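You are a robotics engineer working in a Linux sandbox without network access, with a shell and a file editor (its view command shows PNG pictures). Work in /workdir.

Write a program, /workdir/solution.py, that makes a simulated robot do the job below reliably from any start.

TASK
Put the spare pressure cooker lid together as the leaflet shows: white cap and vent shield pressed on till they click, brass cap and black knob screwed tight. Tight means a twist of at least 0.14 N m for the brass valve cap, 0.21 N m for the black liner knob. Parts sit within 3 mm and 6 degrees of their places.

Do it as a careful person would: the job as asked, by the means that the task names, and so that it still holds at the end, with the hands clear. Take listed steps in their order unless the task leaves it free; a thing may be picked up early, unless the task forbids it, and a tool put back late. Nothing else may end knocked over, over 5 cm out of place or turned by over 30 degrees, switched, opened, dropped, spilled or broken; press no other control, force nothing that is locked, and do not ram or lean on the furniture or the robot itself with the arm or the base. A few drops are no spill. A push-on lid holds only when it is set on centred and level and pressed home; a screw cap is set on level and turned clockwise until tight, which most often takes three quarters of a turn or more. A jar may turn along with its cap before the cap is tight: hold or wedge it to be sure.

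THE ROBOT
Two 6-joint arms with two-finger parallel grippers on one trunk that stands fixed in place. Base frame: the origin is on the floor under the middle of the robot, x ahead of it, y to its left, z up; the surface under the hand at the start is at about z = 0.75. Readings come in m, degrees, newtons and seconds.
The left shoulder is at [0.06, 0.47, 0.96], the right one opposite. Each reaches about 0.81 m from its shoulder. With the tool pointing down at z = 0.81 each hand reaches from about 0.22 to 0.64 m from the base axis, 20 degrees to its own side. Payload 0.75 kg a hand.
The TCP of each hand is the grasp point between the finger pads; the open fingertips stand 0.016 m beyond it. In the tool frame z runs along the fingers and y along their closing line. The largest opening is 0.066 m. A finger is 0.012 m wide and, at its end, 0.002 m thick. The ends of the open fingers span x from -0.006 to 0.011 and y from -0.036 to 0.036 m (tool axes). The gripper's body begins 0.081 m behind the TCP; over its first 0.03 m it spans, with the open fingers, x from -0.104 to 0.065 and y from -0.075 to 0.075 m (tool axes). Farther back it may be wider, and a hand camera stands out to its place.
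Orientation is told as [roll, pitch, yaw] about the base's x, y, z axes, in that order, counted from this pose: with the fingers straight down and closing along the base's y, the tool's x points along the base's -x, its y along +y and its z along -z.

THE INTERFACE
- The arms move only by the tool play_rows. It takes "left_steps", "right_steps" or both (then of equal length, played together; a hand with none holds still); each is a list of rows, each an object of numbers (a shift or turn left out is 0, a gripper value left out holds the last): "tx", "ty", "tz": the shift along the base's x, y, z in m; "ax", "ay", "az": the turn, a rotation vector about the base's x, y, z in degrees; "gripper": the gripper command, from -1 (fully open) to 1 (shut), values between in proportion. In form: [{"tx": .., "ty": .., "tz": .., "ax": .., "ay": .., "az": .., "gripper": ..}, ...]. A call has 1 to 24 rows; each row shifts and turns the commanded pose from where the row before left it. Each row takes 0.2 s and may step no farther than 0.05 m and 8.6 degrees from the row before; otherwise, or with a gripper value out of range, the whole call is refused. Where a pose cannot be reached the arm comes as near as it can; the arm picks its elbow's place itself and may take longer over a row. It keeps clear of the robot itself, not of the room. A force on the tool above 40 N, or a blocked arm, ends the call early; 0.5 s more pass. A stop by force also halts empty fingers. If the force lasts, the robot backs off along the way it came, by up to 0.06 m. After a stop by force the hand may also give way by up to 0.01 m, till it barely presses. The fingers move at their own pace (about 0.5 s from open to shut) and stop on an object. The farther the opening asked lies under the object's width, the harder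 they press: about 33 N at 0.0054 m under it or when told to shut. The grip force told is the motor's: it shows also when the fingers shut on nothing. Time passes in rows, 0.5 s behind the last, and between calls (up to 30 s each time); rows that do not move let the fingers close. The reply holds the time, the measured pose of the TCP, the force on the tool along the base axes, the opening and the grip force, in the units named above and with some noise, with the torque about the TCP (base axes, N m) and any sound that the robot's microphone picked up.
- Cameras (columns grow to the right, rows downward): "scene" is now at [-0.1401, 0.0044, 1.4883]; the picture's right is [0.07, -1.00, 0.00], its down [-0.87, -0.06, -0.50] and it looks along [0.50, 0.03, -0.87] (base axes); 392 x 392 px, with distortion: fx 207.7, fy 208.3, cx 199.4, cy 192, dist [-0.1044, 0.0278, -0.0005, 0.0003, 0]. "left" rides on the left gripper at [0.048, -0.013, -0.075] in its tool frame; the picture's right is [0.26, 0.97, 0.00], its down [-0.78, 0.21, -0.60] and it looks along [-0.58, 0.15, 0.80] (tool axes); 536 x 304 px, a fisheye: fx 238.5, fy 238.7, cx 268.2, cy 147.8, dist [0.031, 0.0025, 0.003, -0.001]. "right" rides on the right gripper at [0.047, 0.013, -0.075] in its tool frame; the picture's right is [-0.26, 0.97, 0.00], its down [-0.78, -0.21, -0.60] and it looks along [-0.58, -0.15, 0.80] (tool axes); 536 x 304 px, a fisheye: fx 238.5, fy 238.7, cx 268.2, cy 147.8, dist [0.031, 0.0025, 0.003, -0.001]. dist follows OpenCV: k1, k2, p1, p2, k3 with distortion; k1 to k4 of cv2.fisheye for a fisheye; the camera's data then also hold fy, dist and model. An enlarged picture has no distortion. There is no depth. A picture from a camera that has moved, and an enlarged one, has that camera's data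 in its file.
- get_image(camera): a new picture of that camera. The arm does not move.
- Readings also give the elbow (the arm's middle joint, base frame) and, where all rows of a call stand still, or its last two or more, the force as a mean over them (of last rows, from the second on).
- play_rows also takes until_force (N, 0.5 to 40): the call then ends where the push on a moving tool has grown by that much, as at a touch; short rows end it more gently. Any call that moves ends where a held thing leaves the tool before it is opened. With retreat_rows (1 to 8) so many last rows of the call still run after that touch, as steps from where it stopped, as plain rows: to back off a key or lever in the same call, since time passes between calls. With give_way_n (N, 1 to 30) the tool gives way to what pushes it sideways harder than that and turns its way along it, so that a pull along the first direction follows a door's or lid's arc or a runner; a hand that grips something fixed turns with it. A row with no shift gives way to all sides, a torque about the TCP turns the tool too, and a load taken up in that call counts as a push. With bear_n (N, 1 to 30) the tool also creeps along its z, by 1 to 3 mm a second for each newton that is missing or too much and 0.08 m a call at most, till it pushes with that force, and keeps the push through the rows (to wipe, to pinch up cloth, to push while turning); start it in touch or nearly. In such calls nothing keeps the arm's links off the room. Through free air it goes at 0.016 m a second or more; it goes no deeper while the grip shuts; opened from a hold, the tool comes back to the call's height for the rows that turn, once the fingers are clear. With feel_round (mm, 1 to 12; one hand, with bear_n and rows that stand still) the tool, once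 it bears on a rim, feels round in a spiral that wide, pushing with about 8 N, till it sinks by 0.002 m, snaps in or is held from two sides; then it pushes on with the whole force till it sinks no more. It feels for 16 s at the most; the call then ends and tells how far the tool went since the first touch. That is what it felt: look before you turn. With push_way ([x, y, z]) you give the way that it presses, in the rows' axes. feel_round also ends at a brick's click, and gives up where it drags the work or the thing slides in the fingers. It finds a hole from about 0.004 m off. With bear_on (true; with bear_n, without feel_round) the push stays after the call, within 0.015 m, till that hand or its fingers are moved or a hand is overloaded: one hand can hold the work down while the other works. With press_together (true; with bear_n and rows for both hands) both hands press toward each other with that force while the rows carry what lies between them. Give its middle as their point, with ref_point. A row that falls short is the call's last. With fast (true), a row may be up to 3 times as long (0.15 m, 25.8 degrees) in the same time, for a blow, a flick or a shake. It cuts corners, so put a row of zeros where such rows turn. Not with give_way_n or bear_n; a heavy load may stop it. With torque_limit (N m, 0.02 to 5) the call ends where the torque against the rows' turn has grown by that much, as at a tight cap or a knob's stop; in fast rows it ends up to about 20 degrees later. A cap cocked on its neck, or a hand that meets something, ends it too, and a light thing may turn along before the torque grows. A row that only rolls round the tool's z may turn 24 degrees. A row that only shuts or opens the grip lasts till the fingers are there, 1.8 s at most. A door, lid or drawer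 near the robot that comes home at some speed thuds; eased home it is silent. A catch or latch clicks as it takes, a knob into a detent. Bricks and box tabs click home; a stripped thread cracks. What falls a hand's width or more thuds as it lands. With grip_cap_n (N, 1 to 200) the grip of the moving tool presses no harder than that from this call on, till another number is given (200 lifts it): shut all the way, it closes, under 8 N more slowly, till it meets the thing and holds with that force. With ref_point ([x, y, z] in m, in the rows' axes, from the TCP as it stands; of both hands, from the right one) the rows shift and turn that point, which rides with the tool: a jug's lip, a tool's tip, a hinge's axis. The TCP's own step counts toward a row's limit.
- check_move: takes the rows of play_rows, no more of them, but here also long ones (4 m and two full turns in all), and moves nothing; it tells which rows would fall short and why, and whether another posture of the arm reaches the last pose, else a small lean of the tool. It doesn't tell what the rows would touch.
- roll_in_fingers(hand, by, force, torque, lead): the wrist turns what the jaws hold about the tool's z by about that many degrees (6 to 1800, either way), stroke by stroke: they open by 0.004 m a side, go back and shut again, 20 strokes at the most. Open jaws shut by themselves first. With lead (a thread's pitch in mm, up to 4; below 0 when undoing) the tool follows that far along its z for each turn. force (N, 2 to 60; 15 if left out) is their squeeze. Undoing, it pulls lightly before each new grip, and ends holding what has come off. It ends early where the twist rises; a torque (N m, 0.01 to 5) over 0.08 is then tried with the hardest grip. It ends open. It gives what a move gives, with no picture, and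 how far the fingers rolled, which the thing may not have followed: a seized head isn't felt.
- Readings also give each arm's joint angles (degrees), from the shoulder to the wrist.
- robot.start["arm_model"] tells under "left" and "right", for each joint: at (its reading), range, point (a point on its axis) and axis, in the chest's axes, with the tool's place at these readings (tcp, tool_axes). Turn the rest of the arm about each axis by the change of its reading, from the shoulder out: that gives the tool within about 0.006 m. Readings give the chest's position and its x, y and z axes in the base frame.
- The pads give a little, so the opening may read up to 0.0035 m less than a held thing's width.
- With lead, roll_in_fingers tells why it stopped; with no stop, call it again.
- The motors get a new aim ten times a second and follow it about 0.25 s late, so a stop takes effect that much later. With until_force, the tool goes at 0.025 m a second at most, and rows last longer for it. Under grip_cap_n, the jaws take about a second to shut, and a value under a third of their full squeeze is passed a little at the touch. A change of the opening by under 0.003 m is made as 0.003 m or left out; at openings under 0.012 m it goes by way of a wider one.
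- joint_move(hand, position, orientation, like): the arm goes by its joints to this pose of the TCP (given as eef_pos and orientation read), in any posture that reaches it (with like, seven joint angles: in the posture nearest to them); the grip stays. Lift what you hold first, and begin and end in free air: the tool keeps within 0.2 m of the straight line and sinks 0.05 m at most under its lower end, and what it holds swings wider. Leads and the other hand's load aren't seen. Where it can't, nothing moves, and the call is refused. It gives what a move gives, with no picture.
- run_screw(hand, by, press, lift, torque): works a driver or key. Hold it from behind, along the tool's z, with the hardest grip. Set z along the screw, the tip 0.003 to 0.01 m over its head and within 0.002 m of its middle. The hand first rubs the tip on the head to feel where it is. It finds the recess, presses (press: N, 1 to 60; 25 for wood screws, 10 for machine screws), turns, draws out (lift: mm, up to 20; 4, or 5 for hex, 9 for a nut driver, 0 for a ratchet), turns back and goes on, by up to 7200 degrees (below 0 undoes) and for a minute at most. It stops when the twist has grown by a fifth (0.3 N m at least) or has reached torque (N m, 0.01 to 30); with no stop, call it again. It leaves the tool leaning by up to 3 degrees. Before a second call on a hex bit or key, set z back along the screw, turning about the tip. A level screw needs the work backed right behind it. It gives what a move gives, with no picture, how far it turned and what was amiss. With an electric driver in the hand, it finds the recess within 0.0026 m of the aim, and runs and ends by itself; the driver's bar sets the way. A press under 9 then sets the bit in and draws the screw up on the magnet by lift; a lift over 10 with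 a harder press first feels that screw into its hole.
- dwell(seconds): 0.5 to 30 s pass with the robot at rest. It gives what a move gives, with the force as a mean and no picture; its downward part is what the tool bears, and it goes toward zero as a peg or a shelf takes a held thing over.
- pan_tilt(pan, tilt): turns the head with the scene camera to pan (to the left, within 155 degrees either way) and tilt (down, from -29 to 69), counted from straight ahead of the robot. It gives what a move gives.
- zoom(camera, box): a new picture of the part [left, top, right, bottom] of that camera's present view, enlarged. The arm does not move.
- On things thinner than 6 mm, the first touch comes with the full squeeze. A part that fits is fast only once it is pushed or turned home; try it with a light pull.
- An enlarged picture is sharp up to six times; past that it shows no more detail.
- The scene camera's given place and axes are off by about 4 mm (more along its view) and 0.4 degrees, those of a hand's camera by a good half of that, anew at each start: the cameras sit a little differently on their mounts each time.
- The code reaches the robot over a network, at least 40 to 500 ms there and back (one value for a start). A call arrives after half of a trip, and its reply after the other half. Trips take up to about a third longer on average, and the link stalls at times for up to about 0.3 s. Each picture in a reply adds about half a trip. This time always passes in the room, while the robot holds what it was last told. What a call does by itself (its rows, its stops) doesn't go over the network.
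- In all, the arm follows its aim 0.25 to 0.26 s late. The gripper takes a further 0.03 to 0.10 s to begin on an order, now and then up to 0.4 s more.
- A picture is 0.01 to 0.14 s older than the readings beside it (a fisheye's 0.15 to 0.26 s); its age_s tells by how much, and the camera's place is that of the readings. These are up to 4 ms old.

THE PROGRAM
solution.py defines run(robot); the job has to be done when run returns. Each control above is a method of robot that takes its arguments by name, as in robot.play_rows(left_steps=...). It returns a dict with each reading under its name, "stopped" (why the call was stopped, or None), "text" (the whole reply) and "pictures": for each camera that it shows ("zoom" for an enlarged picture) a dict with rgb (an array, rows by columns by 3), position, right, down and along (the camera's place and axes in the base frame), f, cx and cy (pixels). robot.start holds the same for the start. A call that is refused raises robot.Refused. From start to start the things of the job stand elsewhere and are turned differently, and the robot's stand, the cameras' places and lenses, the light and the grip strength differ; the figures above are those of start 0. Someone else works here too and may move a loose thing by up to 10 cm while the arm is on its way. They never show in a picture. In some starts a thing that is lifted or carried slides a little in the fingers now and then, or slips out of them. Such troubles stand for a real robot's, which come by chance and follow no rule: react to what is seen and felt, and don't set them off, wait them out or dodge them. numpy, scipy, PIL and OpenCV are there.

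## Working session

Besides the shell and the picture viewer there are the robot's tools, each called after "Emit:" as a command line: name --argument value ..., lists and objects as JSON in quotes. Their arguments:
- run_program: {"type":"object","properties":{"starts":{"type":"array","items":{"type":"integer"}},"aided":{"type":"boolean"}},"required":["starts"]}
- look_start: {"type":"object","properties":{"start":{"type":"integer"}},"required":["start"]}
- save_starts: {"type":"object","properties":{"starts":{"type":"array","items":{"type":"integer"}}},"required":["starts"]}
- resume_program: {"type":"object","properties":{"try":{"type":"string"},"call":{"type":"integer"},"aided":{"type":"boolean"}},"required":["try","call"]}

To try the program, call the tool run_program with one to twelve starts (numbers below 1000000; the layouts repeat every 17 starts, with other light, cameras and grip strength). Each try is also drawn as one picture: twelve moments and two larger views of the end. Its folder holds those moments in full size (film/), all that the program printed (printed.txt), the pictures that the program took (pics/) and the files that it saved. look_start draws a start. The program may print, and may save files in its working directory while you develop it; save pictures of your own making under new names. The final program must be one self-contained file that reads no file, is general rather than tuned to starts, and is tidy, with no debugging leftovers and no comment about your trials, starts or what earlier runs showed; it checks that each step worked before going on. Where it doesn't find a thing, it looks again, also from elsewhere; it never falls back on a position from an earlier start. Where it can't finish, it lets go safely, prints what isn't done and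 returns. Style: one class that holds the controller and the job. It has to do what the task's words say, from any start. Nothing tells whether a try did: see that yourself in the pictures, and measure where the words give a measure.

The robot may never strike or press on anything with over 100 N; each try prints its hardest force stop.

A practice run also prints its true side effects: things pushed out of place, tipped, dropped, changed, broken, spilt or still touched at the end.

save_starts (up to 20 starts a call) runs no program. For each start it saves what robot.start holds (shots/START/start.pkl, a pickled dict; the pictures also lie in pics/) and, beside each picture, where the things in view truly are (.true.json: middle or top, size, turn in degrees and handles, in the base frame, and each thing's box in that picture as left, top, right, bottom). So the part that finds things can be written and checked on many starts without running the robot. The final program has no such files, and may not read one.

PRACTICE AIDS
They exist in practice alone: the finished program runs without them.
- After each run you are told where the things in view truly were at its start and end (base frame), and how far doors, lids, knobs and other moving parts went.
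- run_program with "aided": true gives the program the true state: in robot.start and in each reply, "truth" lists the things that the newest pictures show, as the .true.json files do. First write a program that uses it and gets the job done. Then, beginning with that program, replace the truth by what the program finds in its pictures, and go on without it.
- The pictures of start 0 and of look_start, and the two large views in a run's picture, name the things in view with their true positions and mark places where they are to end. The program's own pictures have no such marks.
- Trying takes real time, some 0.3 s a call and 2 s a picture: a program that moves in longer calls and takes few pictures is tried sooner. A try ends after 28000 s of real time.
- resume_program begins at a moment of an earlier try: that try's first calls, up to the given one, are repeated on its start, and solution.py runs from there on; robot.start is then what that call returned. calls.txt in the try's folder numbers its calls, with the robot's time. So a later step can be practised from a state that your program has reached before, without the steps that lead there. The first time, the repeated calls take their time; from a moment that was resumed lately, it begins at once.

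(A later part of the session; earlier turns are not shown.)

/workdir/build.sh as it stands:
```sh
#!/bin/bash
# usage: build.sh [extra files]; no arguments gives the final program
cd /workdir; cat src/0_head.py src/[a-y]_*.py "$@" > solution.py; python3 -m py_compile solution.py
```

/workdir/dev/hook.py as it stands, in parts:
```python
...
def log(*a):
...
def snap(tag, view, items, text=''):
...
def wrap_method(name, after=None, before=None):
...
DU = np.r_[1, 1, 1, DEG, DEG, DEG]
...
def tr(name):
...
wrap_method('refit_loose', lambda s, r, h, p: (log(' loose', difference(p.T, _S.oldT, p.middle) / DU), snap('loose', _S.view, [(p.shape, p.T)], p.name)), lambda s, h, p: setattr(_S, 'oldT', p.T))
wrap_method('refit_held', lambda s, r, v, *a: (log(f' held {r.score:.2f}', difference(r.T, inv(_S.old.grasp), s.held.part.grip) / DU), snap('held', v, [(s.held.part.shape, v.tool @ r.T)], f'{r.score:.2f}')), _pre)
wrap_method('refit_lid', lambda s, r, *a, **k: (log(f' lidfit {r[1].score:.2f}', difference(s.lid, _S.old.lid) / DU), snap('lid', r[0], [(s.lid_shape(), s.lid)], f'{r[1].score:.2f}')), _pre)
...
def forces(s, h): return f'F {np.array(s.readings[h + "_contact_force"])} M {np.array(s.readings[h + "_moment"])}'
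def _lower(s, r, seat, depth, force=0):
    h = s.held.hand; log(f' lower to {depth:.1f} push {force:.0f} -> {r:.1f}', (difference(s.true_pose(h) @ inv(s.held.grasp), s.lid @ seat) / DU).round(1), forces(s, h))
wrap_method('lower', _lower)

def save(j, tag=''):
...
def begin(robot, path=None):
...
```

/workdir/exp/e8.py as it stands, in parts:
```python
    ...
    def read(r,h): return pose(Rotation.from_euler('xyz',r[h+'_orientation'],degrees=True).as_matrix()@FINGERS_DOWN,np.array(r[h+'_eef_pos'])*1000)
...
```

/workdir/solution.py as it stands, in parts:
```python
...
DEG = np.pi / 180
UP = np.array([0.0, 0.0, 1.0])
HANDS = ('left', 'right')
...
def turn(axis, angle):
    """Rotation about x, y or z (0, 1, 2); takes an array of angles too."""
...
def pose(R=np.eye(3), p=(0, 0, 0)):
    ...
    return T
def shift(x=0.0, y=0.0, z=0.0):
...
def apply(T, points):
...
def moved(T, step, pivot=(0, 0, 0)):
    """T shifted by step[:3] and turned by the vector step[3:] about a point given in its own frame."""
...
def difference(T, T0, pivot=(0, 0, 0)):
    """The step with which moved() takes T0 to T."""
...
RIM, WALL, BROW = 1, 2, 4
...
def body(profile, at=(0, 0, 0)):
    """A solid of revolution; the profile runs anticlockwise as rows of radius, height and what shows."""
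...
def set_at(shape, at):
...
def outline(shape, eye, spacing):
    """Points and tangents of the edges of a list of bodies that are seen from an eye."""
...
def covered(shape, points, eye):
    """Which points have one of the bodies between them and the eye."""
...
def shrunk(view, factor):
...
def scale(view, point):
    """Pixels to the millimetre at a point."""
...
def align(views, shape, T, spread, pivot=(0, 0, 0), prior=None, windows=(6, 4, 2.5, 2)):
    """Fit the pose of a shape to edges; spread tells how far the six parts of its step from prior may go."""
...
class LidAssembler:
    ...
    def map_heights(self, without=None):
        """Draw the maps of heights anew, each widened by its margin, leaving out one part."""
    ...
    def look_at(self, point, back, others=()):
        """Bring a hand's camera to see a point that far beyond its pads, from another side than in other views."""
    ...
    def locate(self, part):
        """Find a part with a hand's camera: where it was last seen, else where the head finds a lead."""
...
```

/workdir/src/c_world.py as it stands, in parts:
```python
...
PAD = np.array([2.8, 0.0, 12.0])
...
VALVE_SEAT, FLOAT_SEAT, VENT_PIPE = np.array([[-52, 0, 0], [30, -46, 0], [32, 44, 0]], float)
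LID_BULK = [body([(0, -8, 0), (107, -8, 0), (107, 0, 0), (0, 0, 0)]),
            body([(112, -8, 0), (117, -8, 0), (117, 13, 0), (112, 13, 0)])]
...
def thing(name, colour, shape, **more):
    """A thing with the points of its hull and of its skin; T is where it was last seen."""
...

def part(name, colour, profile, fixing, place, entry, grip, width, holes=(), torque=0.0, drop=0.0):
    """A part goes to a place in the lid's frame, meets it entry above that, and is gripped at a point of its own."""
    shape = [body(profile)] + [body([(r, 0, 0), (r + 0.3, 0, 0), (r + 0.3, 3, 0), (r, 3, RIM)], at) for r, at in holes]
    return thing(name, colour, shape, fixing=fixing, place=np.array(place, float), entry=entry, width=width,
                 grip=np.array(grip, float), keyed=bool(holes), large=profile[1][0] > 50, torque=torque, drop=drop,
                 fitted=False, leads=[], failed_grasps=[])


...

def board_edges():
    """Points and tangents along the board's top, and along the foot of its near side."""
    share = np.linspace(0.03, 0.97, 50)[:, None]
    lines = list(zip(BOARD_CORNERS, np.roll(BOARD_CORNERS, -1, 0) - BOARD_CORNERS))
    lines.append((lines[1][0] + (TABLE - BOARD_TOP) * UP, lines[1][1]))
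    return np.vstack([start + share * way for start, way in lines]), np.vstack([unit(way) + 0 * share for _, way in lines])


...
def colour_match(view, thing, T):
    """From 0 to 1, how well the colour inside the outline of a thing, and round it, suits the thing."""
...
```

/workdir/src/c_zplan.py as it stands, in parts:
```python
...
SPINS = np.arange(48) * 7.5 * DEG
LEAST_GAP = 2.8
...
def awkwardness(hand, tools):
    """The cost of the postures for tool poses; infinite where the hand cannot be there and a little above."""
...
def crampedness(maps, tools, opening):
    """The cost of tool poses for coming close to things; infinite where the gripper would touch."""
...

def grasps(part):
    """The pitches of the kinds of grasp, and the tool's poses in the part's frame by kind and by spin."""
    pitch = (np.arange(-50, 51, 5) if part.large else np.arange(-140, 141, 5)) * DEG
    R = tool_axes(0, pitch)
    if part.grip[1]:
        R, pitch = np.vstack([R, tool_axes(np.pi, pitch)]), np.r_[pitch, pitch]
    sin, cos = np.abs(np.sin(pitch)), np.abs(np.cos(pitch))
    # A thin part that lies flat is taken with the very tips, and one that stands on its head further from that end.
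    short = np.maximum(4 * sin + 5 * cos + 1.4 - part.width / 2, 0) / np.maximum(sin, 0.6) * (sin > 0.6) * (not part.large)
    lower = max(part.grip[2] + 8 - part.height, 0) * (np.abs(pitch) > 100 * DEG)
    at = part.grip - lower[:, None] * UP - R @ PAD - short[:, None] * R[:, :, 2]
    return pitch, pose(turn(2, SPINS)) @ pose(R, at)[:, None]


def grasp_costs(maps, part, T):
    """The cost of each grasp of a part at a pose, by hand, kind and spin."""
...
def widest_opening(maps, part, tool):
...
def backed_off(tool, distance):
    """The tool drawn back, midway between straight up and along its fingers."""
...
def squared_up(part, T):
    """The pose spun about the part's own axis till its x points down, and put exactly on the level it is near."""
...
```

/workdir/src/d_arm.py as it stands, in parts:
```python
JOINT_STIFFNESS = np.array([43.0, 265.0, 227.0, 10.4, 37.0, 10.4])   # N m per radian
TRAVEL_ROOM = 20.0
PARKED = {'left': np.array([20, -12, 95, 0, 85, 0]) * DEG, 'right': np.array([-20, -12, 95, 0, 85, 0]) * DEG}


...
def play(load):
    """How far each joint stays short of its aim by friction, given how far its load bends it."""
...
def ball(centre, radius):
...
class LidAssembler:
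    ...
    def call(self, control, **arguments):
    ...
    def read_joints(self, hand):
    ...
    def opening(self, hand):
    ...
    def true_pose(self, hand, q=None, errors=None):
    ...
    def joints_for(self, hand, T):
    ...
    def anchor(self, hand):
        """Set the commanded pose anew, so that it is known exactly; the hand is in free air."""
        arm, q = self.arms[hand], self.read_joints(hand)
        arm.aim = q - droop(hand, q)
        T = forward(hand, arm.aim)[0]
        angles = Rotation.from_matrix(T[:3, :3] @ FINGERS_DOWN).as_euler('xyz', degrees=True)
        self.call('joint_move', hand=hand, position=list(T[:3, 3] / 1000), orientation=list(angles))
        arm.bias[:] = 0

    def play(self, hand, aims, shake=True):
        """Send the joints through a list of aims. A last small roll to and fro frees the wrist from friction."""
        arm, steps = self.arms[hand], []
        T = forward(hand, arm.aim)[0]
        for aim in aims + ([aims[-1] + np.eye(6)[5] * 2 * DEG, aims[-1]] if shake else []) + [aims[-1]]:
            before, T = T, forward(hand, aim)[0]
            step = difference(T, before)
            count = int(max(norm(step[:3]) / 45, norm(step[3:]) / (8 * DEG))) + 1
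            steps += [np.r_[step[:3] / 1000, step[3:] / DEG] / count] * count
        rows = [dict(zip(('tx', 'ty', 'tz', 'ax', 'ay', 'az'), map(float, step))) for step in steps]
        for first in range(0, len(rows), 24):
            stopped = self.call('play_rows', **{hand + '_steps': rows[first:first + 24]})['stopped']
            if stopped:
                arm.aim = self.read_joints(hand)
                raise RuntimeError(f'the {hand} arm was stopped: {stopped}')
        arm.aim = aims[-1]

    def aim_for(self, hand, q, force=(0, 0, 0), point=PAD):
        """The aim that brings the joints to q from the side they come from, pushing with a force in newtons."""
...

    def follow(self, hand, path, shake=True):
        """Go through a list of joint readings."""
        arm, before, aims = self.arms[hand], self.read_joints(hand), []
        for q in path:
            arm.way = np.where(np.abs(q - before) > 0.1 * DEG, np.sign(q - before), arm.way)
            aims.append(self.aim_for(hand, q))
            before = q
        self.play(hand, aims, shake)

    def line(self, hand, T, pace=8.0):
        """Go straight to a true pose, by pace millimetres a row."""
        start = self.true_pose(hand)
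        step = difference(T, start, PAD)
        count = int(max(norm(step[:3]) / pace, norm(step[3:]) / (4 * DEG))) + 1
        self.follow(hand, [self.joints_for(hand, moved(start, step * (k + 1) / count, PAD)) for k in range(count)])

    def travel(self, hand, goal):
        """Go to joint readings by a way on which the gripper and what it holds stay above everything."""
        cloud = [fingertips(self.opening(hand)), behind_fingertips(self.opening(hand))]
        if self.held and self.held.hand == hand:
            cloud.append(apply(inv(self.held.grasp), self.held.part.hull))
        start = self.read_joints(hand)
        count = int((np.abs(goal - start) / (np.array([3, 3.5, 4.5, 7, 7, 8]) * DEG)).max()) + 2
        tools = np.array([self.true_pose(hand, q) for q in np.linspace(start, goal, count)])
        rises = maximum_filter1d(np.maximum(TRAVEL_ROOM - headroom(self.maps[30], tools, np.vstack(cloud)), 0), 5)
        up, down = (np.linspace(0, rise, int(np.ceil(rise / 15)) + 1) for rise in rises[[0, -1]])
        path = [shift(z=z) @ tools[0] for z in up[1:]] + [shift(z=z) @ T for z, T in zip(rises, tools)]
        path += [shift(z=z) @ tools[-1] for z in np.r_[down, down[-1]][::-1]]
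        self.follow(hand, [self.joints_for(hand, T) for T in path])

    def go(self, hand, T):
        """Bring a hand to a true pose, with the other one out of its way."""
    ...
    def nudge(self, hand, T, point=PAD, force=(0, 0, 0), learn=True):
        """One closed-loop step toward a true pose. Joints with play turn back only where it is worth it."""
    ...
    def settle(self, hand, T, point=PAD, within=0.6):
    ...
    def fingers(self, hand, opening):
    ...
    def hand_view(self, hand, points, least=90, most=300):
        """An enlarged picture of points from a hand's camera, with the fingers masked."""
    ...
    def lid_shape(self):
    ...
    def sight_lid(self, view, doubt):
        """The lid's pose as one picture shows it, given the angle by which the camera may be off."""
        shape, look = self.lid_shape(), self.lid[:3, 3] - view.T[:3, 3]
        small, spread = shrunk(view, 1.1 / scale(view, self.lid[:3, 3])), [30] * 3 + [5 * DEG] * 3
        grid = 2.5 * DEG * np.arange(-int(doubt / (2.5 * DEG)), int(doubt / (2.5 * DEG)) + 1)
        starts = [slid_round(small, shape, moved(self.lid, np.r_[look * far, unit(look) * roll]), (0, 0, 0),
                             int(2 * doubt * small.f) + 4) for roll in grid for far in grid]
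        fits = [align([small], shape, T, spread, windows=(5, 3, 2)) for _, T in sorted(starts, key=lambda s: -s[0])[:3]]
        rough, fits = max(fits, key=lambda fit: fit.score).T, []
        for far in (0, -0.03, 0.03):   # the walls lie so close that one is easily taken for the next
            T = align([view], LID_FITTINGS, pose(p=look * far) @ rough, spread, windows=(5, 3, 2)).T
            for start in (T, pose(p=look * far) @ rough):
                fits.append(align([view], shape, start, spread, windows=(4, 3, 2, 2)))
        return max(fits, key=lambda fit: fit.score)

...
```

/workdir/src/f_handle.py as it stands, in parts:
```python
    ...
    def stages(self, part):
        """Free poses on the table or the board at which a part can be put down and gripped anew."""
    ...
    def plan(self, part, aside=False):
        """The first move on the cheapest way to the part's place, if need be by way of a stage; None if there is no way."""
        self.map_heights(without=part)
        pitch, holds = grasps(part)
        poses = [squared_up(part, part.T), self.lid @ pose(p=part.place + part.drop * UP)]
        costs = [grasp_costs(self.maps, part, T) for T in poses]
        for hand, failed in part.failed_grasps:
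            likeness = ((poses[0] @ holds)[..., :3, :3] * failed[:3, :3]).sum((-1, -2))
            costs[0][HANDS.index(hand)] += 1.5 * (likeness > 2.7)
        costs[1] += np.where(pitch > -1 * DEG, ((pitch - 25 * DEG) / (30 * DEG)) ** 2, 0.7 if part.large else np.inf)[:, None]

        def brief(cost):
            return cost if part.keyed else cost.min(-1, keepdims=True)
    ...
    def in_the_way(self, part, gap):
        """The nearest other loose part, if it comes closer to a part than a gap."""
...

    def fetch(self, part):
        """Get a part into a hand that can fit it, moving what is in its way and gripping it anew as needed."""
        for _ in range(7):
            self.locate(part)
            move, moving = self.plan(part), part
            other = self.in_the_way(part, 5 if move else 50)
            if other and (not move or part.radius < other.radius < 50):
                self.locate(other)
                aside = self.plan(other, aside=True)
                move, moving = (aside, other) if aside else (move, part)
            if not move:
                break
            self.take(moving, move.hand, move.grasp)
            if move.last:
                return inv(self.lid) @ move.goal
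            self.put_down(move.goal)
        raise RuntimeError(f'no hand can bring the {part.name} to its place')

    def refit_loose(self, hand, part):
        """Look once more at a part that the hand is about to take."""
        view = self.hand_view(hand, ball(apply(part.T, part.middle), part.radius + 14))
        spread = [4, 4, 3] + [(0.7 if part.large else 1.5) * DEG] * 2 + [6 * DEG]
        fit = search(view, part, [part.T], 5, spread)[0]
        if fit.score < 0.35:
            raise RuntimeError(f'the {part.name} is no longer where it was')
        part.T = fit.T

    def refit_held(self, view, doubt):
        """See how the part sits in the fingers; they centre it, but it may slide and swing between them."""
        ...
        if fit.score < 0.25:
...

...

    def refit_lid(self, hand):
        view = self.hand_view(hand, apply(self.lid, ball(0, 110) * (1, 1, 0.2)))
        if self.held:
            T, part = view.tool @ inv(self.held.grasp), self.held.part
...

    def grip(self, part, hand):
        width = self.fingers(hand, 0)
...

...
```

```bash
cd /workdir && cp -r src src_bak2 && python3 - <<'E'
s=open('src/c_world.py').read()
a=s.index("def part(name"); b=s.index("def board_edges")
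s=s[:a]+'''def part(name, colour, profile, place, entry, grip, width, holes=(), clear=0.0, rest=0.0, fixing=None, torque=0.0):
    """A part goes to a place in the lid's frame and is gripped at a point of its own, where it has a width.

    Over its place, it is clear of everything at one height, enters its seat at the next, and is set down at the last.
    """
    shape = [body(profile)] + [body([(r, 0, 0), (r + 0.3, 0, 0), (r + 0.3, 3, 0), (r, 3, RIM)], at) for r, at in holes]
    return thing(name, colour, shape, place=np.array(place, float), clear=max(clear, entry), entry=entry, rest=rest,
                 grip=np.array(grip, float), width=width, keyed=bool(holes), large=profile[1][0] > 50, fixing=fixing,
                 torque=torque, fastened=False, fitted=False, leads=[], failed_grasps=[])


def leaflet_parts():
    return [
        part('red float', 'red',
             [(0, 0, 0), (4, 0, WALL | BROW), (4, 10.2, 0), (6.2, 10.2, WALL | BROW), (6.2, 22.4, BROW), (5.1, 24, RIM),
              (0, 24, 0)],
             FLOAT_SEAT + 3.3 * UP, 10.7, (0, 0, 18.5), 12.4),
        part('white cap', 'grey',
             [(7.6, 0, RIM), (10.25, 0, RIM | WALL), (10.25, 13, RIM), (8, 15, RIM), (0, 15, 0), (0, 11, 0), (6.5, 11, 0),
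              (6.5, 1, RIM)],
             FLOAT_SEAT + 19.5 * UP, 8, (0, 0, 7.8), 20.5, rest=1.5, fixing='press'),
        part('plunger', 'brass',
             [(0, 0, 0), (3.6, 0, RIM), (5, 1.7, WALL | BROW), (5, 25, RIM), (4.05, 26, RIM), (0, 26, 0)],
             VALVE_SEAT + 2 * UP, 12, (0, 0, 21.5), 10),
        part('brass cap', 'brass',
             [(10, 0, RIM), (13.5, 0, RIM | WALL), (13.5, 27, RIM), (7, 28.5, BROW), (0, 29, 0), (0, 24, 0), (9.4, 24, 0),
              (9.4, 1, 0)],
             VALVE_SEAT + 6 * UP, 8, (0, 0, 17), 27, clear=22, rest=4.5, fixing='screw', torque=0.14),
        part('vent shield', 'grey',
             [(10, 0, RIM), (13, 0, RIM | WALL), (13, 22, RIM), (10, 25, RIM), (0, 25, 0), (0, 16, 0), (9, 16, 0), (9, 1, RIM)],
             VENT_PIPE + 2 * UP, 14, (0, 0, 14), 26, rest=5, fixing='press'),
        part('sealing ring', 'blue',
             [(93.9, 0, RIM), (104.2, 0, RIM | WALL), (104.2, 17.5, RIM), (102.2, 20, RIM), (95, 20, RIM), (93.9, 16.1, RIM)],
             (0, 0, 0), 13, (0, 99, 15), 10.3, rest=5),
        part('liner plate', 'grey',
             [(4.2, 0, 0), (84.6, 0, 0), (84.6, 3, RIM), (13.1, 3, WALL), (13.1, 18, RIM), (4.2, 18, RIM)],
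             (0, 0, 10), 27, (0, 0, 11.5), 26.2, holes=[(14.8, VALVE_SEAT), (11.8, FLOAT_SEAT), (14.3, VENT_PIPE)]),
        part('black knob', 'black',
             [(4.9, 0, RIM), (16, 0, RIM | WALL), (16, 17, RIM), (12, 21, RIM), (0, 21, 0), (0, 15, 0), (4.3, 15, 0),
              (4.3, 1, 0)],
             (0, 0, 28), 9, (0, 0, 10.5), 32, rest=4.5, fixing='screw', torque=0.21)]


'''+s[b:]
open('src/c_world.py','w').write(s)

s=open('src/c_zplan.py').read()
s=s.replace('''def grasps(part):''','''def holding_costs(maps, part, hand, tools):
    """The cost of tool poses at which a hand is to grip a part or let it go."""
    return awkwardness(hand, tools) + crampedness(maps, tools, part.width + 2 * LEAST_GAP)


def grasps(part):''')
s+='''

def spun(T, axis, angles):
    """A pose turned anticlockwise about the z axis of another."""
    return axis @ pose(turn(2, angles)) @ inv(axis) @ T
'''
open('src/c_zplan.py','w').write(s)

s=open('src/d_arm.py').read()
s=s.replace("self.call('joint_move', hand=hand, position=list(T[:3, 3] / 1000), orientation=list(angles))",
"self.call('joint_move', hand=hand, position=list(T[:3, 3] / 1000), orientation=list(angles),\n                  like=list(self.readings[hand + '_joint angles']))")
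s=s.replace('''    def play(self, hand, aims, shake=True):
        """Send the joints through a list of aims. A last small roll to and fro frees the wrist from friction."""''','''    def play(self, hand, aims, shake=True, **limits):
        """Send the joints through a list of aims; true if a torque limit ended it.

        A last small roll to and fro frees the wrist from friction.
        """''')
s=s.replace('''rows[first:first + 24]})['stopped']
            if stopped:
                arm.aim = self.read_joints(hand)
                raise RuntimeError(f'the {hand} arm was stopped: {stopped}')
        arm.aim = aims[-1]
''','''rows[first:first + 24]}, **limits)['stopped']
            if stopped:
                arm.aim = self.read_joints(hand)
                if limits and 'torque' in stopped:
                    return True
                raise RuntimeError(f'the {hand} arm was stopped: {stopped}')
        arm.aim = aims[-1]
        return False
''')
s=s.replace('''    def follow(self, hand, path, shake=True):
        """Go through a list of joint readings."""
        arm, before, aims = self.arms[hand], self.read_joints(hand), []
        for q in path:
            arm.way = np.where(np.abs(q - before) > 0.1 * DEG, np.sign(q - before), arm.way)
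            aims.append(self.aim_for(hand, q))
            before = q
        self.play(hand, aims, shake)
''','''    def follow(self, hand, tools, push=0.0, **limits):
        """Go through a list of true poses, pushing down with a force in newtons."""
        arm, before, aims = self.arms[hand], self.read_joints(hand), []
        for q in (self.joints_for(hand, T) for T in tools):
            arm.way = np.where(np.abs(q - before) > 0.05 * DEG, np.sign(q - before), arm.way)
            aims.append(self.aim_for(hand, q, -push * UP))
            before = q
        return self.play(hand, aims, not push, **limits)
''')
s=s.replace("self.follow(hand, [self.joints_for(hand, moved(start, step * (k + 1) / count, PAD)) for k in range(count)])","self.follow(hand, [moved(start, step * (k + 1) / count, PAD) for k in range(count)])")
s=s.replace("self.follow(hand, [self.joints_for(hand, T) for T in path])","self.follow(hand, path)")
open('src/d_arm.py','w').write(s)

s=open('src/f_handle.py').read()
s=s.replace("self.lid @ pose(p=part.place + part.drop * UP)]","self.seat(part)]")
a=s.index("    def fetch(self"); b=s.index("    def refit_loose")
s=s[:a]+s[b:]
a=s.index("    def refit_held"); b=s.index("    def refit_lid")
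s=s[:a]+'''    def refit_held(self):
        """See how the part sits in the fingers; they centre it, but it may slide, swing or squash between them."""
        held, part, known = self.held, self.held.part, inv(self.held.grasp)
        view = self.hand_view(held.hand, apply(self.true_pose(held.hand) @ known, (part.hull - part.middle) * 1.4 + part.middle))
        view.T = inv(view.tool) @ view.T
        view, pivot = shrunk(view, 6 / scale(view, apply(known, part.middle))), apply(held.grasp, PAD)
        squash = (self.opening(held.hand) + 1.4) / part.width
        forms = [np.eye(4)] + [np.diag([1, squash, 1, 1])] * (squash < 0.9 and not part.large)

        def best_of(steps, spread):
            fits = []
            for form in forms:
                for x, z, swung in steps:
                    start = form @ moved(known, np.r_[x, 0, z, 0, swung * DEG, 0], pivot)
                    fits.append(align([view], part.shape, start, spread, pivot, form @ known, (8, 5, 3, 2, 2)))
                    fits[-1].T = inv(form) @ fits[-1].T
            return max(fits, key=lambda fit: fit.score)

        fit = best_of([(0, 0, 0), (2, 0, 0), (-2, 0, 0), (0, 2, 0), (0, -2, 0), (0, 4, 0), (0, 0, 8), (0, 0, -8)],
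                      [1.5, 0.4, 1.5, 1.5 * DEG, 4.5 * DEG, 1.5 * DEG])
        if fit.score < 0.45:
            steps = [(x, z, swung) for x in (-6, -3, 0, 3, 6) for z in (-3, 0, 3, 6) for swung in (-24, -12, 0, 12, 24)]
            fit = max(fit, best_of(steps, [6, 0.4, 6, 2 * DEG, 25 * DEG, 2 * DEG]), key=lambda fit: fit.score)
        if fit.score < 0.25:
            raise RuntimeError(f'the {part.name} does not show between the fingers')
        held.grasp = inv(pose(Rotation.from_matrix(fit.T[:3, :3]).as_matrix(), fit.T[:3, 3]))
        return view, fit

'''+s[b:]
a=s.index("    def grip(self")
s=s[:a]+'''    def grip(self, part, hand, grasp):
        """Shut the fingers on a part near a planned grasp; they draw it to their middle."""
        width = self.fingers(hand, 0)
        if not part.width - 8 < width < part.width + 2:
            self.fingers(hand, part.width + 2 * LEAST_GAP)
            raise RuntimeError(f'the fingers shut to {width:.1f} mm on the {part.name}')
        step, closing = difference(inv(part.T) @ self.true_pose(hand), grasp, PAD), grasp[:3, 1]
        grasp = moved(grasp, np.r_[step[:3] - closing * (step[:3] @ closing), closing * (step[3:] @ closing)], PAD)
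        self.held = SimpleNamespace(hand=hand, part=part, grasp=grasp, seated=False)

    def reach_for(self, part, hand, grasp):
        """Bring the open fingers round a part, looking at it on the way, and grip it."""
        self.map_heights(without=part)
        self.fingers(hand, widest_opening(self.maps, part, squared_up(part, part.T) @ grasp))
        self.map_heights()
        self.go(hand, backed_off(part.T @ grasp, 32))
        self.anchor(hand)
        self.map_heights(without=part)
        self.refit_loose(hand, part)
        self.line(hand, backed_off(part.T @ grasp, 12), 5)
        self.refit_loose(hand, part)
        part.failed_grasps.append((hand, part.T @ grasp))
        self.settle(hand, backed_off(part.T @ grasp, 10), within=1.5)
        self.line(hand, part.T @ grasp, 3)
        if norm(self.settle(hand, part.T @ grasp, within=0.8)[:3]) > 2.5:
            raise RuntimeError(f'the fingers do not get round the {part.name}')
        self.grip(part, hand, grasp)

    def take(self, part, hand, grasp):
        self.reach_for(part, hand, grasp)
        self.line(hand, shift(z=15) @ self.true_pose(hand), 4)
        self.refit_held()
        part.failed_grasps.pop()

    def open_fingers(self):
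        """Let go of the held part where it is; returns the hand."""
        held, self.held = self.held, None
        tool = self.true_pose(held.hand)
        held.part.T = tool @ inv(held.grasp)
        self.fingers(held.hand, widest_opening(self.maps, held.part, tool))
        return held.hand

    def let_go(self):
        hand = self.open_fingers()
        self.line(hand, backed_off(self.true_pose(hand), 28), 5)

    def carry(self, poses, height):
        """Carry the held part to a height over the handiest of some poses, choosing anew if it slid on the way."""
        held = self.held
        for _ in range(3):
            grasp = held.grasp
            costs = holding_costs(self.maps, held.part, held.hand, poses @ grasp)
            if not np.isfinite(costs.min()):
                break
            goal = poses[np.argmin(costs)]
            self.go(held.hand, shift(z=height) @ goal @ grasp)
            self.anchor(held.hand)
            self.refit_held()
            slid = difference(inv(held.grasp), inv(grasp), held.part.grip)
            if norm(slid[:3]) < 2.5 and norm(slid[3:]) < 5 * DEG:
                return goal
        raise RuntimeError(f'the {held.part.name} sits badly in the fingers')

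    def lower(self, T, height, push=0.0):
        """One step of the held part toward a height over a pose; returns the height that it has reached."""
        held = self.held
        error = self.nudge(held.hand, shift(z=height) @ T @ held.grasp, inv(held.grasp)[:3, 3], -push * UP, learn=False)
        return height - error[2]

    def put_down(self, poses):
        """Set the held part down at one of some poses on the table or the board."""
        held, T = self.held, self.carry(poses, 12)
        self.line(held.hand, shift(z=3) @ T @ held.grasp, 3)
        self.settle(held.hand, shift(z=3) @ T @ held.grasp, apply(inv(held.grasp), held.part.middle), 1.2)
        for height in (0, -2, -4):
            if self.lower(T, height) > height + 1.8 and height:
                break
        self.let_go()

    def fetch(self, part):
        """Get a part into a hand that can fit it, moving what is in its way and gripping it anew as needed."""
        for _ in range(7):
            self.locate(part)
            move, moving = self.plan(part), part
            other = self.in_the_way(part, 5 if move else 50)
            if other and (not move or part.radius < other.radius < 50):
                self.locate(other)
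                aside = self.plan(other, aside=True)
                move, moving = (aside, other) if aside else (move, part)
            if not move:
                break
            self.take(moving, move.hand, move.grasp)
            if move.last:
                return
            self.put_down(move.goal[None])
        raise RuntimeError(f'no hand can bring the {part.name} to its place')
'''
open('src/f_handle.py','w').write(s)

open('src/g_job.py','w').write('''
    # Fitting

    def seat(self, part):
        """The pose at which a part is set on, before it is fastened."""
        return self.lid @ pose(p=part.place + part.rest * UP)

    def line_up(self, seat, height, within):
        """Bring the held part to a height over a pose in the lid's frame, by looking at both."""
        held = self.held
        self.refit_lid(held.hand)
        target = self.lid @ shift(z=height) @ seat @ held.grasp
        if norm(target[:3, 3] - self.true_pose(held.hand)[:3, 3]) > 4:
            self.line(held.hand, target, 3)
        self.settle(held.hand, target, inv(held.grasp)[:3, 3], within)

    def insert(self):
        """Lower the held part into its seat; where it stands on the edge, lift it and try a little to one side."""
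        held, part = self.held, self.held.part
        clear, entry = part.clear - part.rest, part.entry - part.rest
        spins = np.zeros(1) if part.keyed else SPINS
        seat = self.carry(self.seat(part) @ pose(turn(2, spins)), clear + 10)
        seat = inv(self.lid) @ seat
        self.line_up(seat, clear + 4, 1.0)
        for side in [(0, 0), (0, 0), (0.9, 0), (-0.9, 0), (0, 0.9), (0, -0.9)]:
            self.refit_held()
            self.line_up(shift(*side) @ seat, entry + 2, 0.45)
            for height in np.arange(entry - 1, -7, -2.5):
                reached = self.lower(self.lid @ shift(*side) @ seat, height)
                if reached > height + 4 or reached < 0.5 and not part.fixing:
                    break
            if reached < min(2.5, entry / 2):
                held.seated = True
                return
            self.line(held.hand, shift(z=entry + 3 - reached) @ self.true_pose(held.hand), 3)
        raise RuntimeError(f'the {part.name} does not go into its seat')

    def regrip(self, part):
        """Grip a part on its seat, so that the hand has room for a long clockwise stroke."""
        self.map_heights(without=part)
        part.T = self.seat(part)
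        pitch, holds = grasps(part)
        costs = grasp_costs(self.maps, part, part.T)
        room = np.minimum(np.maximum(1.2 - costs, 0).sum(-1), 16) - 3 * np.abs(pitch) - 99 * (np.abs(pitch - 25 * DEG) > 26 * DEG)
        side, kind = np.unravel_index(room.argmax(), room.shape)
        hand, grasp = HANDS[side], holds[kind, costs[side, kind].argmin()]
        lead = self.room_to_turn(part, hand, part.T @ grasp, 1, STROKE / 2) if part.fixing == 'screw' else 0
        self.reach_for(part, hand, pose(turn(2, lead)) @ grasp)
        self.held.seated = True

    def press(self, part):
        """Push harder and harder till the part clicks home."""
        if not self.held and 'snap' not in self.sounds:
            self.regrip(part)
        T = self.true_pose(self.held.hand) @ inv(self.held.grasp)
        for push in range(4, 29, 2):
            if 'snap' in self.sounds or 'click' in self.sounds:
                part.fastened = True
                break
            self.lower(T, 0, push)
        self.lower(self.true_pose(self.held.hand) @ inv(self.held.grasp), 0)
        self.let_go()
        if not part.fastened:
            raise RuntimeError(f'the {part.name} did not click')

    def room_to_turn(self, part, hand, tool, sense, most):
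        """How far the tool can go round a part on its seat, anticlockwise (1) or clockwise (-1)."""
        angles = np.arange(0, most + DEG, 2.5 * DEG)
        costs = holding_costs(self.maps, part, hand, spun(tool, self.seat(part), sense * angles))
        free = np.cumprod(costs[1:] < max(1.1, min(costs[0] + 0.05, 2)))
        return angles[free.sum()]

    def twist(self, part, push):
        """One clockwise stroke with the gripped part; returns its angle and whether the twist rose to tight."""
        hand = self.held.hand
        tool = self.true_pose(hand)
        angle = self.room_to_turn(part, hand, tool, -1, STROKE)
        path = spun(tool, pose(p=(tool @ inv(self.held.grasp))[:3, 3]), -np.linspace(0, angle, int(angle / (5.3 * DEG)) + 2))
        tight = self.follow(hand, path[1:], push, torque_limit=part.torque + 0.06)
        return angle, tight

    def screw(self, part):
        """Turn the part clockwise, stroke by stroke, till it is tight."""
        if self.held:
            self.twist(part, 5)
            self.lower(self.true_pose(self.held.hand) @ inv(self.held.grasp), 0)
            self.let_go()
        self.regrip(part)
        hand, grasp, turned = self.held.hand, inv(pose(p=part.T[:3, 3])) @ part.T @ self.held.grasp, 0
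        while turned < 1800 * DEG:
            angle, tight = self.twist(part, 5)
            turned += max(angle, 20 * DEG)
            if tight:
                part.fastened = True
                self.let_go()
                return
            self.lower(self.true_pose(hand) @ inv(self.held.grasp), 0)
            self.open_fingers()
            self.follow(hand, spun(self.true_pose(hand), pose(p=part.T[:3, 3]), np.linspace(0, angle, int(angle / (6 * DEG)) + 2)))
            self.anchor(hand)
            self.refit_lid(hand, part)
            part.T = shift(z=-part.rest * min(turned / (6 * np.pi), 1)) @ pose(p=self.seat(part)[:3, 3])
            self.settle(hand, part.T @ grasp, within=1.3)
            self.grip(part, hand, grasp)
            self.held.seated = True
        raise RuntimeError(f'the {part.name} does not get tight')

    def height_over_place(self, part, hand):
        """How far over its place a hand's camera sees a part sit squarely; infinite if it does not."""
        view, _ = self.refit_lid(hand, part)
        place = self.lid @ pose(p=part.place)
        points, tangents = outline(part.shape, apply(inv(place), view.T[:3, 3]), 2 / scale(view, place[:3, 3]))
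        seen = ~covered(self.lid_shape() + LID_BULK, points + part.place, apply(inv(self.lid), view.T[:3, 3]))
        spread = [0.7, 0.7, 4, 2 * DEG, 2 * DEG, 2 * DEG]
        fit = max((align([view], (points[seen], tangents[seen]), shift(z=z) @ place, spread, windows=(4, 3, 2, 2))
                   for z in np.arange(-1.5, 8, 1.5)), key=lambda fit: fit.score)
        off = difference(fit.T, place)
        self.dbg = view, fit, (points[seen], tangents[seen]), off
        square = norm(off[:2]) < 2.8 and norm(off[3:5]) < (1.5 if part.large else 5) * DEG
        return off[2] if square and fit.score * colour_match(view, part, fit.T) > 0.3 else np.inf

    def sits(self, part, slack):
        """Whether a part is seen at its place, or at most slack over it; if not at first, from other sides too."""
        centre, views = apply(self.lid, part.place + part.middle), []
        hand = min(HANDS, key=lambda hand: norm(self.true_pose(hand)[:3, 3] - centre))
        for attempt in range(3):
            if attempt or part.large or norm(self.true_pose(hand)[:3, 3] - centre) > 80:
                self.map_heights()
                hand = self.look_at(centre, 110 if part.large else 70, views)
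            if self.height_over_place(part, hand) < slack + 2.2:
                return True
            views.append(SimpleNamespace(T=self.true_pose(hand) @ self.arms[hand].mount))
        return False

    def recover(self):
        """After a mishap, set down what is still held and lift both hands."""
        held = self.held
        for hand in HANDS:
            if held and held.hand == hand and (held.seated or self.opening(hand) < held.part.width - 8):
                self.open_fingers()
            self.anchor(hand)
            if np.abs(self.read_joints(hand) - PARKED[hand]).max() > 5 * DEG:
                self.line(hand, backed_off(self.true_pose(hand), 25), 5)
        if self.held:
            held.part.T = self.true_pose(held.hand) @ inv(held.grasp)
            self.put_down(np.array(self.stages(held.part)))

    def fit(self, part):
        """Do one step of the leaflet and see that it is done, trying again as needed."""
        for attempt in range(6):
            try:
                if attempt:
                    self.recover()
                if not (attempt and self.sits(part, part.rest if part.fixing else 0)):
                    self.sounds, part.fastened = '', False
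                    self.fetch(part)
                    self.insert()
                if part.fixing and not part.fastened:
                    getattr(self, part.fixing)(part)
                if self.held:
                    self.let_go()
                if self.sits(part, 0):
                    part.fitted = True
                    return
            except (RuntimeError, self.robot.Refused) as trouble:
                print(f'{part.name}: {trouble}')
        raise RuntimeError(f'the {part.name} could not be fitted')
''')
s=open('src/f_handle.py').read()
s=s.replace('''    def refit_lid(self, hand):
        view = self.hand_view(hand, apply(self.lid, ball(0, 110) * (1, 1, 0.2)))
''','''    def refit_lid(self, hand, bearing=None):
        """Look at the lid, past what the hand holds and a part that it bears but that is not yet fitted."""
        view = self.hand_view(hand, apply(self.lid, ball(0, 110) * (1, 1, 0.2)))
        shape = self.lid_shape() + (set_at(bearing.shape, bearing.place + bearing.rest / 2 * UP) if bearing else [])
        for b in shape[len(self.lid_shape()):]:
            b.profile = b.profile * (1, 1, 0)
''')
a=s.index("    def refit_lid"); b=s.index("    def grip(self")
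t=s[a:b]; k=t.index("        if self.held:")
t=t[:k]+t[k:].replace("self.lid_shape()","shape")
s=s[:a]+t+s[b:]
open('src/f_handle.py','w').write(s)
s=open('src/d_arm.py').read()
s=s.replace("TRAVEL_ROOM = 20.0\n","TRAVEL_ROOM = 20.0\nSTROKE = 115 * DEG\n")
open('src/d_arm.py','w').write(s)

s=open('dev/hook.py').read()
s=s.replace("wrap_method('refit_held', lambda s, r, v, *a: (log(f' held {r.score:.2f}', difference(r.T, inv(_S.old.grasp), s.held.part.grip) / DU), snap('held', v, [(s.held.part.shape, v.tool @ r.T)], f'{r.score:.2f}')), _pre)",
"wrap_method('refit_held', lambda s, r: (log(f' held {r[1].score:.2f}', difference(inv(s.held.grasp), inv(_S.old.grasp), s.held.part.grip) / DU), snap('held', r[0], [(s.held.part.shape, r[1].T)], f'{r[1].score:.2f}')), _pre)")
a=s.index("def _lower"); b=s.index("wrap_method('lower'")
s=s[:a]+'''def _lower(s, r, T, depth, force=0):
    h = s.held.hand; log(f' lower to {depth:.1f} push {force:.0f} -> {r:.1f}', (difference(s.true_pose(h) @ inv(s.held.grasp), T) / DU).round(1), forces(s, h))
'''+s[b:]
s+='''
def _hop(s, r, p, h):
    v, fit, pts, off = s.dbg; log(f'SITS {p.name} {r:.1f} score {fit.score:.2f} col {colour_match(v, p, fit.T):.2f}', (off / DU).round(1), tr(p.name), tr('spare cooker lid')); snap('sits', v, [(pts, fit.T)], f'{r:.1f} {fit.score:.2f}')
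wrap_method('height_over_place', _hop)
wrap_method('twist', lambda s, r, p, push: log(f'TWIST {r[0] / DEG:.0f} {r[1]} push {push}', forces(s, s.held.hand), 'q', (s.read_joints(s.held.hand) / DEG).round(), 'before', tr(p.name), tr('spare cooker lid')))
wrap_method('fit', lambda s, r, p: (log('FITTED', p.name, f'real {time.time() - _S.t0:.0f}'), save(s)))
wrap_method('recover', None, lambda s: log('RECOVER'))
def print(*a, _p=print, **k):
    if 'file' not in k: log('PRINT', *a)
    _p(*a, **k)
'''
open('dev/hook.py','w').write(s)
E
cat > exp/e16.py <<'E'
def run(robot):
    j=begin(robot,'/workdir/runs/020_start51/state231.pkl')
    try:
        for p in j.parts[3:]: j.fit(p)
    except Exception: log(traceback.format_exc())
E
sed -i "s/for attempt in range(6):\n            try/XX/" src/g_job.py; ./build.sh dev/hook.py exp/e16.py; sed -i 's/for attempt in range(6):/for attempt in range(1):/' solution.py
```

```text
(no output)
```

Emit:
resume_program --try "020_start51" --call 231 --aided true

```text
start 51: the program ran to its end; ended at 826 s after 209 calls; force stops 0; side effects: none; picture: runs/026_start51/film.png
truly, at the start (base frame, m): red float middle [0.37, 0.121, 0.762], turned -53.0 degrees; safety valve plunger middle [0.347, -0.219, 0.763], turned -154.0 degrees; blue sealing ring middle [0.603, 0.408, 0.772], turned 79.0 degrees; aluminum liner plate middle [0.648, -0.308, 0.771], turned -8.0 degrees; white float cap middle [0.395, 0.038, 0.769], turned 148.0 degrees; brass valve cap middle [0.456, -0.164, 0.776], turned 66.0 degrees; vent shield middle [0.347, -0.237, 0.762], turned 35.0 degrees; black liner knob middle [0.366, -0.382, 0.76], turned -46.0 degrees; spare cooker lid middle [0.538, 0.03, 0.797], turned -90.0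 degrees; green prep board middle [0.563, 0.03, 0.762], turned -90.0 degrees
truly, at the end (base frame, m): blue sealing ring middle [0.603, 0.408, 0.772], turned 79.0 degrees; aluminum liner plate middle [0.648, -0.308, 0.771], turned -9.0 degrees; brass valve cap middle [0.472, 0.04, 0.817], turned 13.0 degrees; vent shield middle [0.56, 0.076, 0.811], turned -71.0 degrees; black liner knob middle [0.366, -0.382, 0.76], turned -46.0 degrees; linen tray middle [0.583, 0.791, 0.775], turned -90.0 degrees; tray divider middle [0.373, 0.791, 0.788], turned -90.0 degrees; tray divider middle [0.338, 0.791, 0.788], turned -90.0 degrees; spare cooker lid middle [0.524, 0.035, 0.797], turned -95.0 degrees; green prep board middle [0.563, 0.03, 0.762], turned -90.0 degrees
sealing ring: the sealing ring is no longer where it was
```

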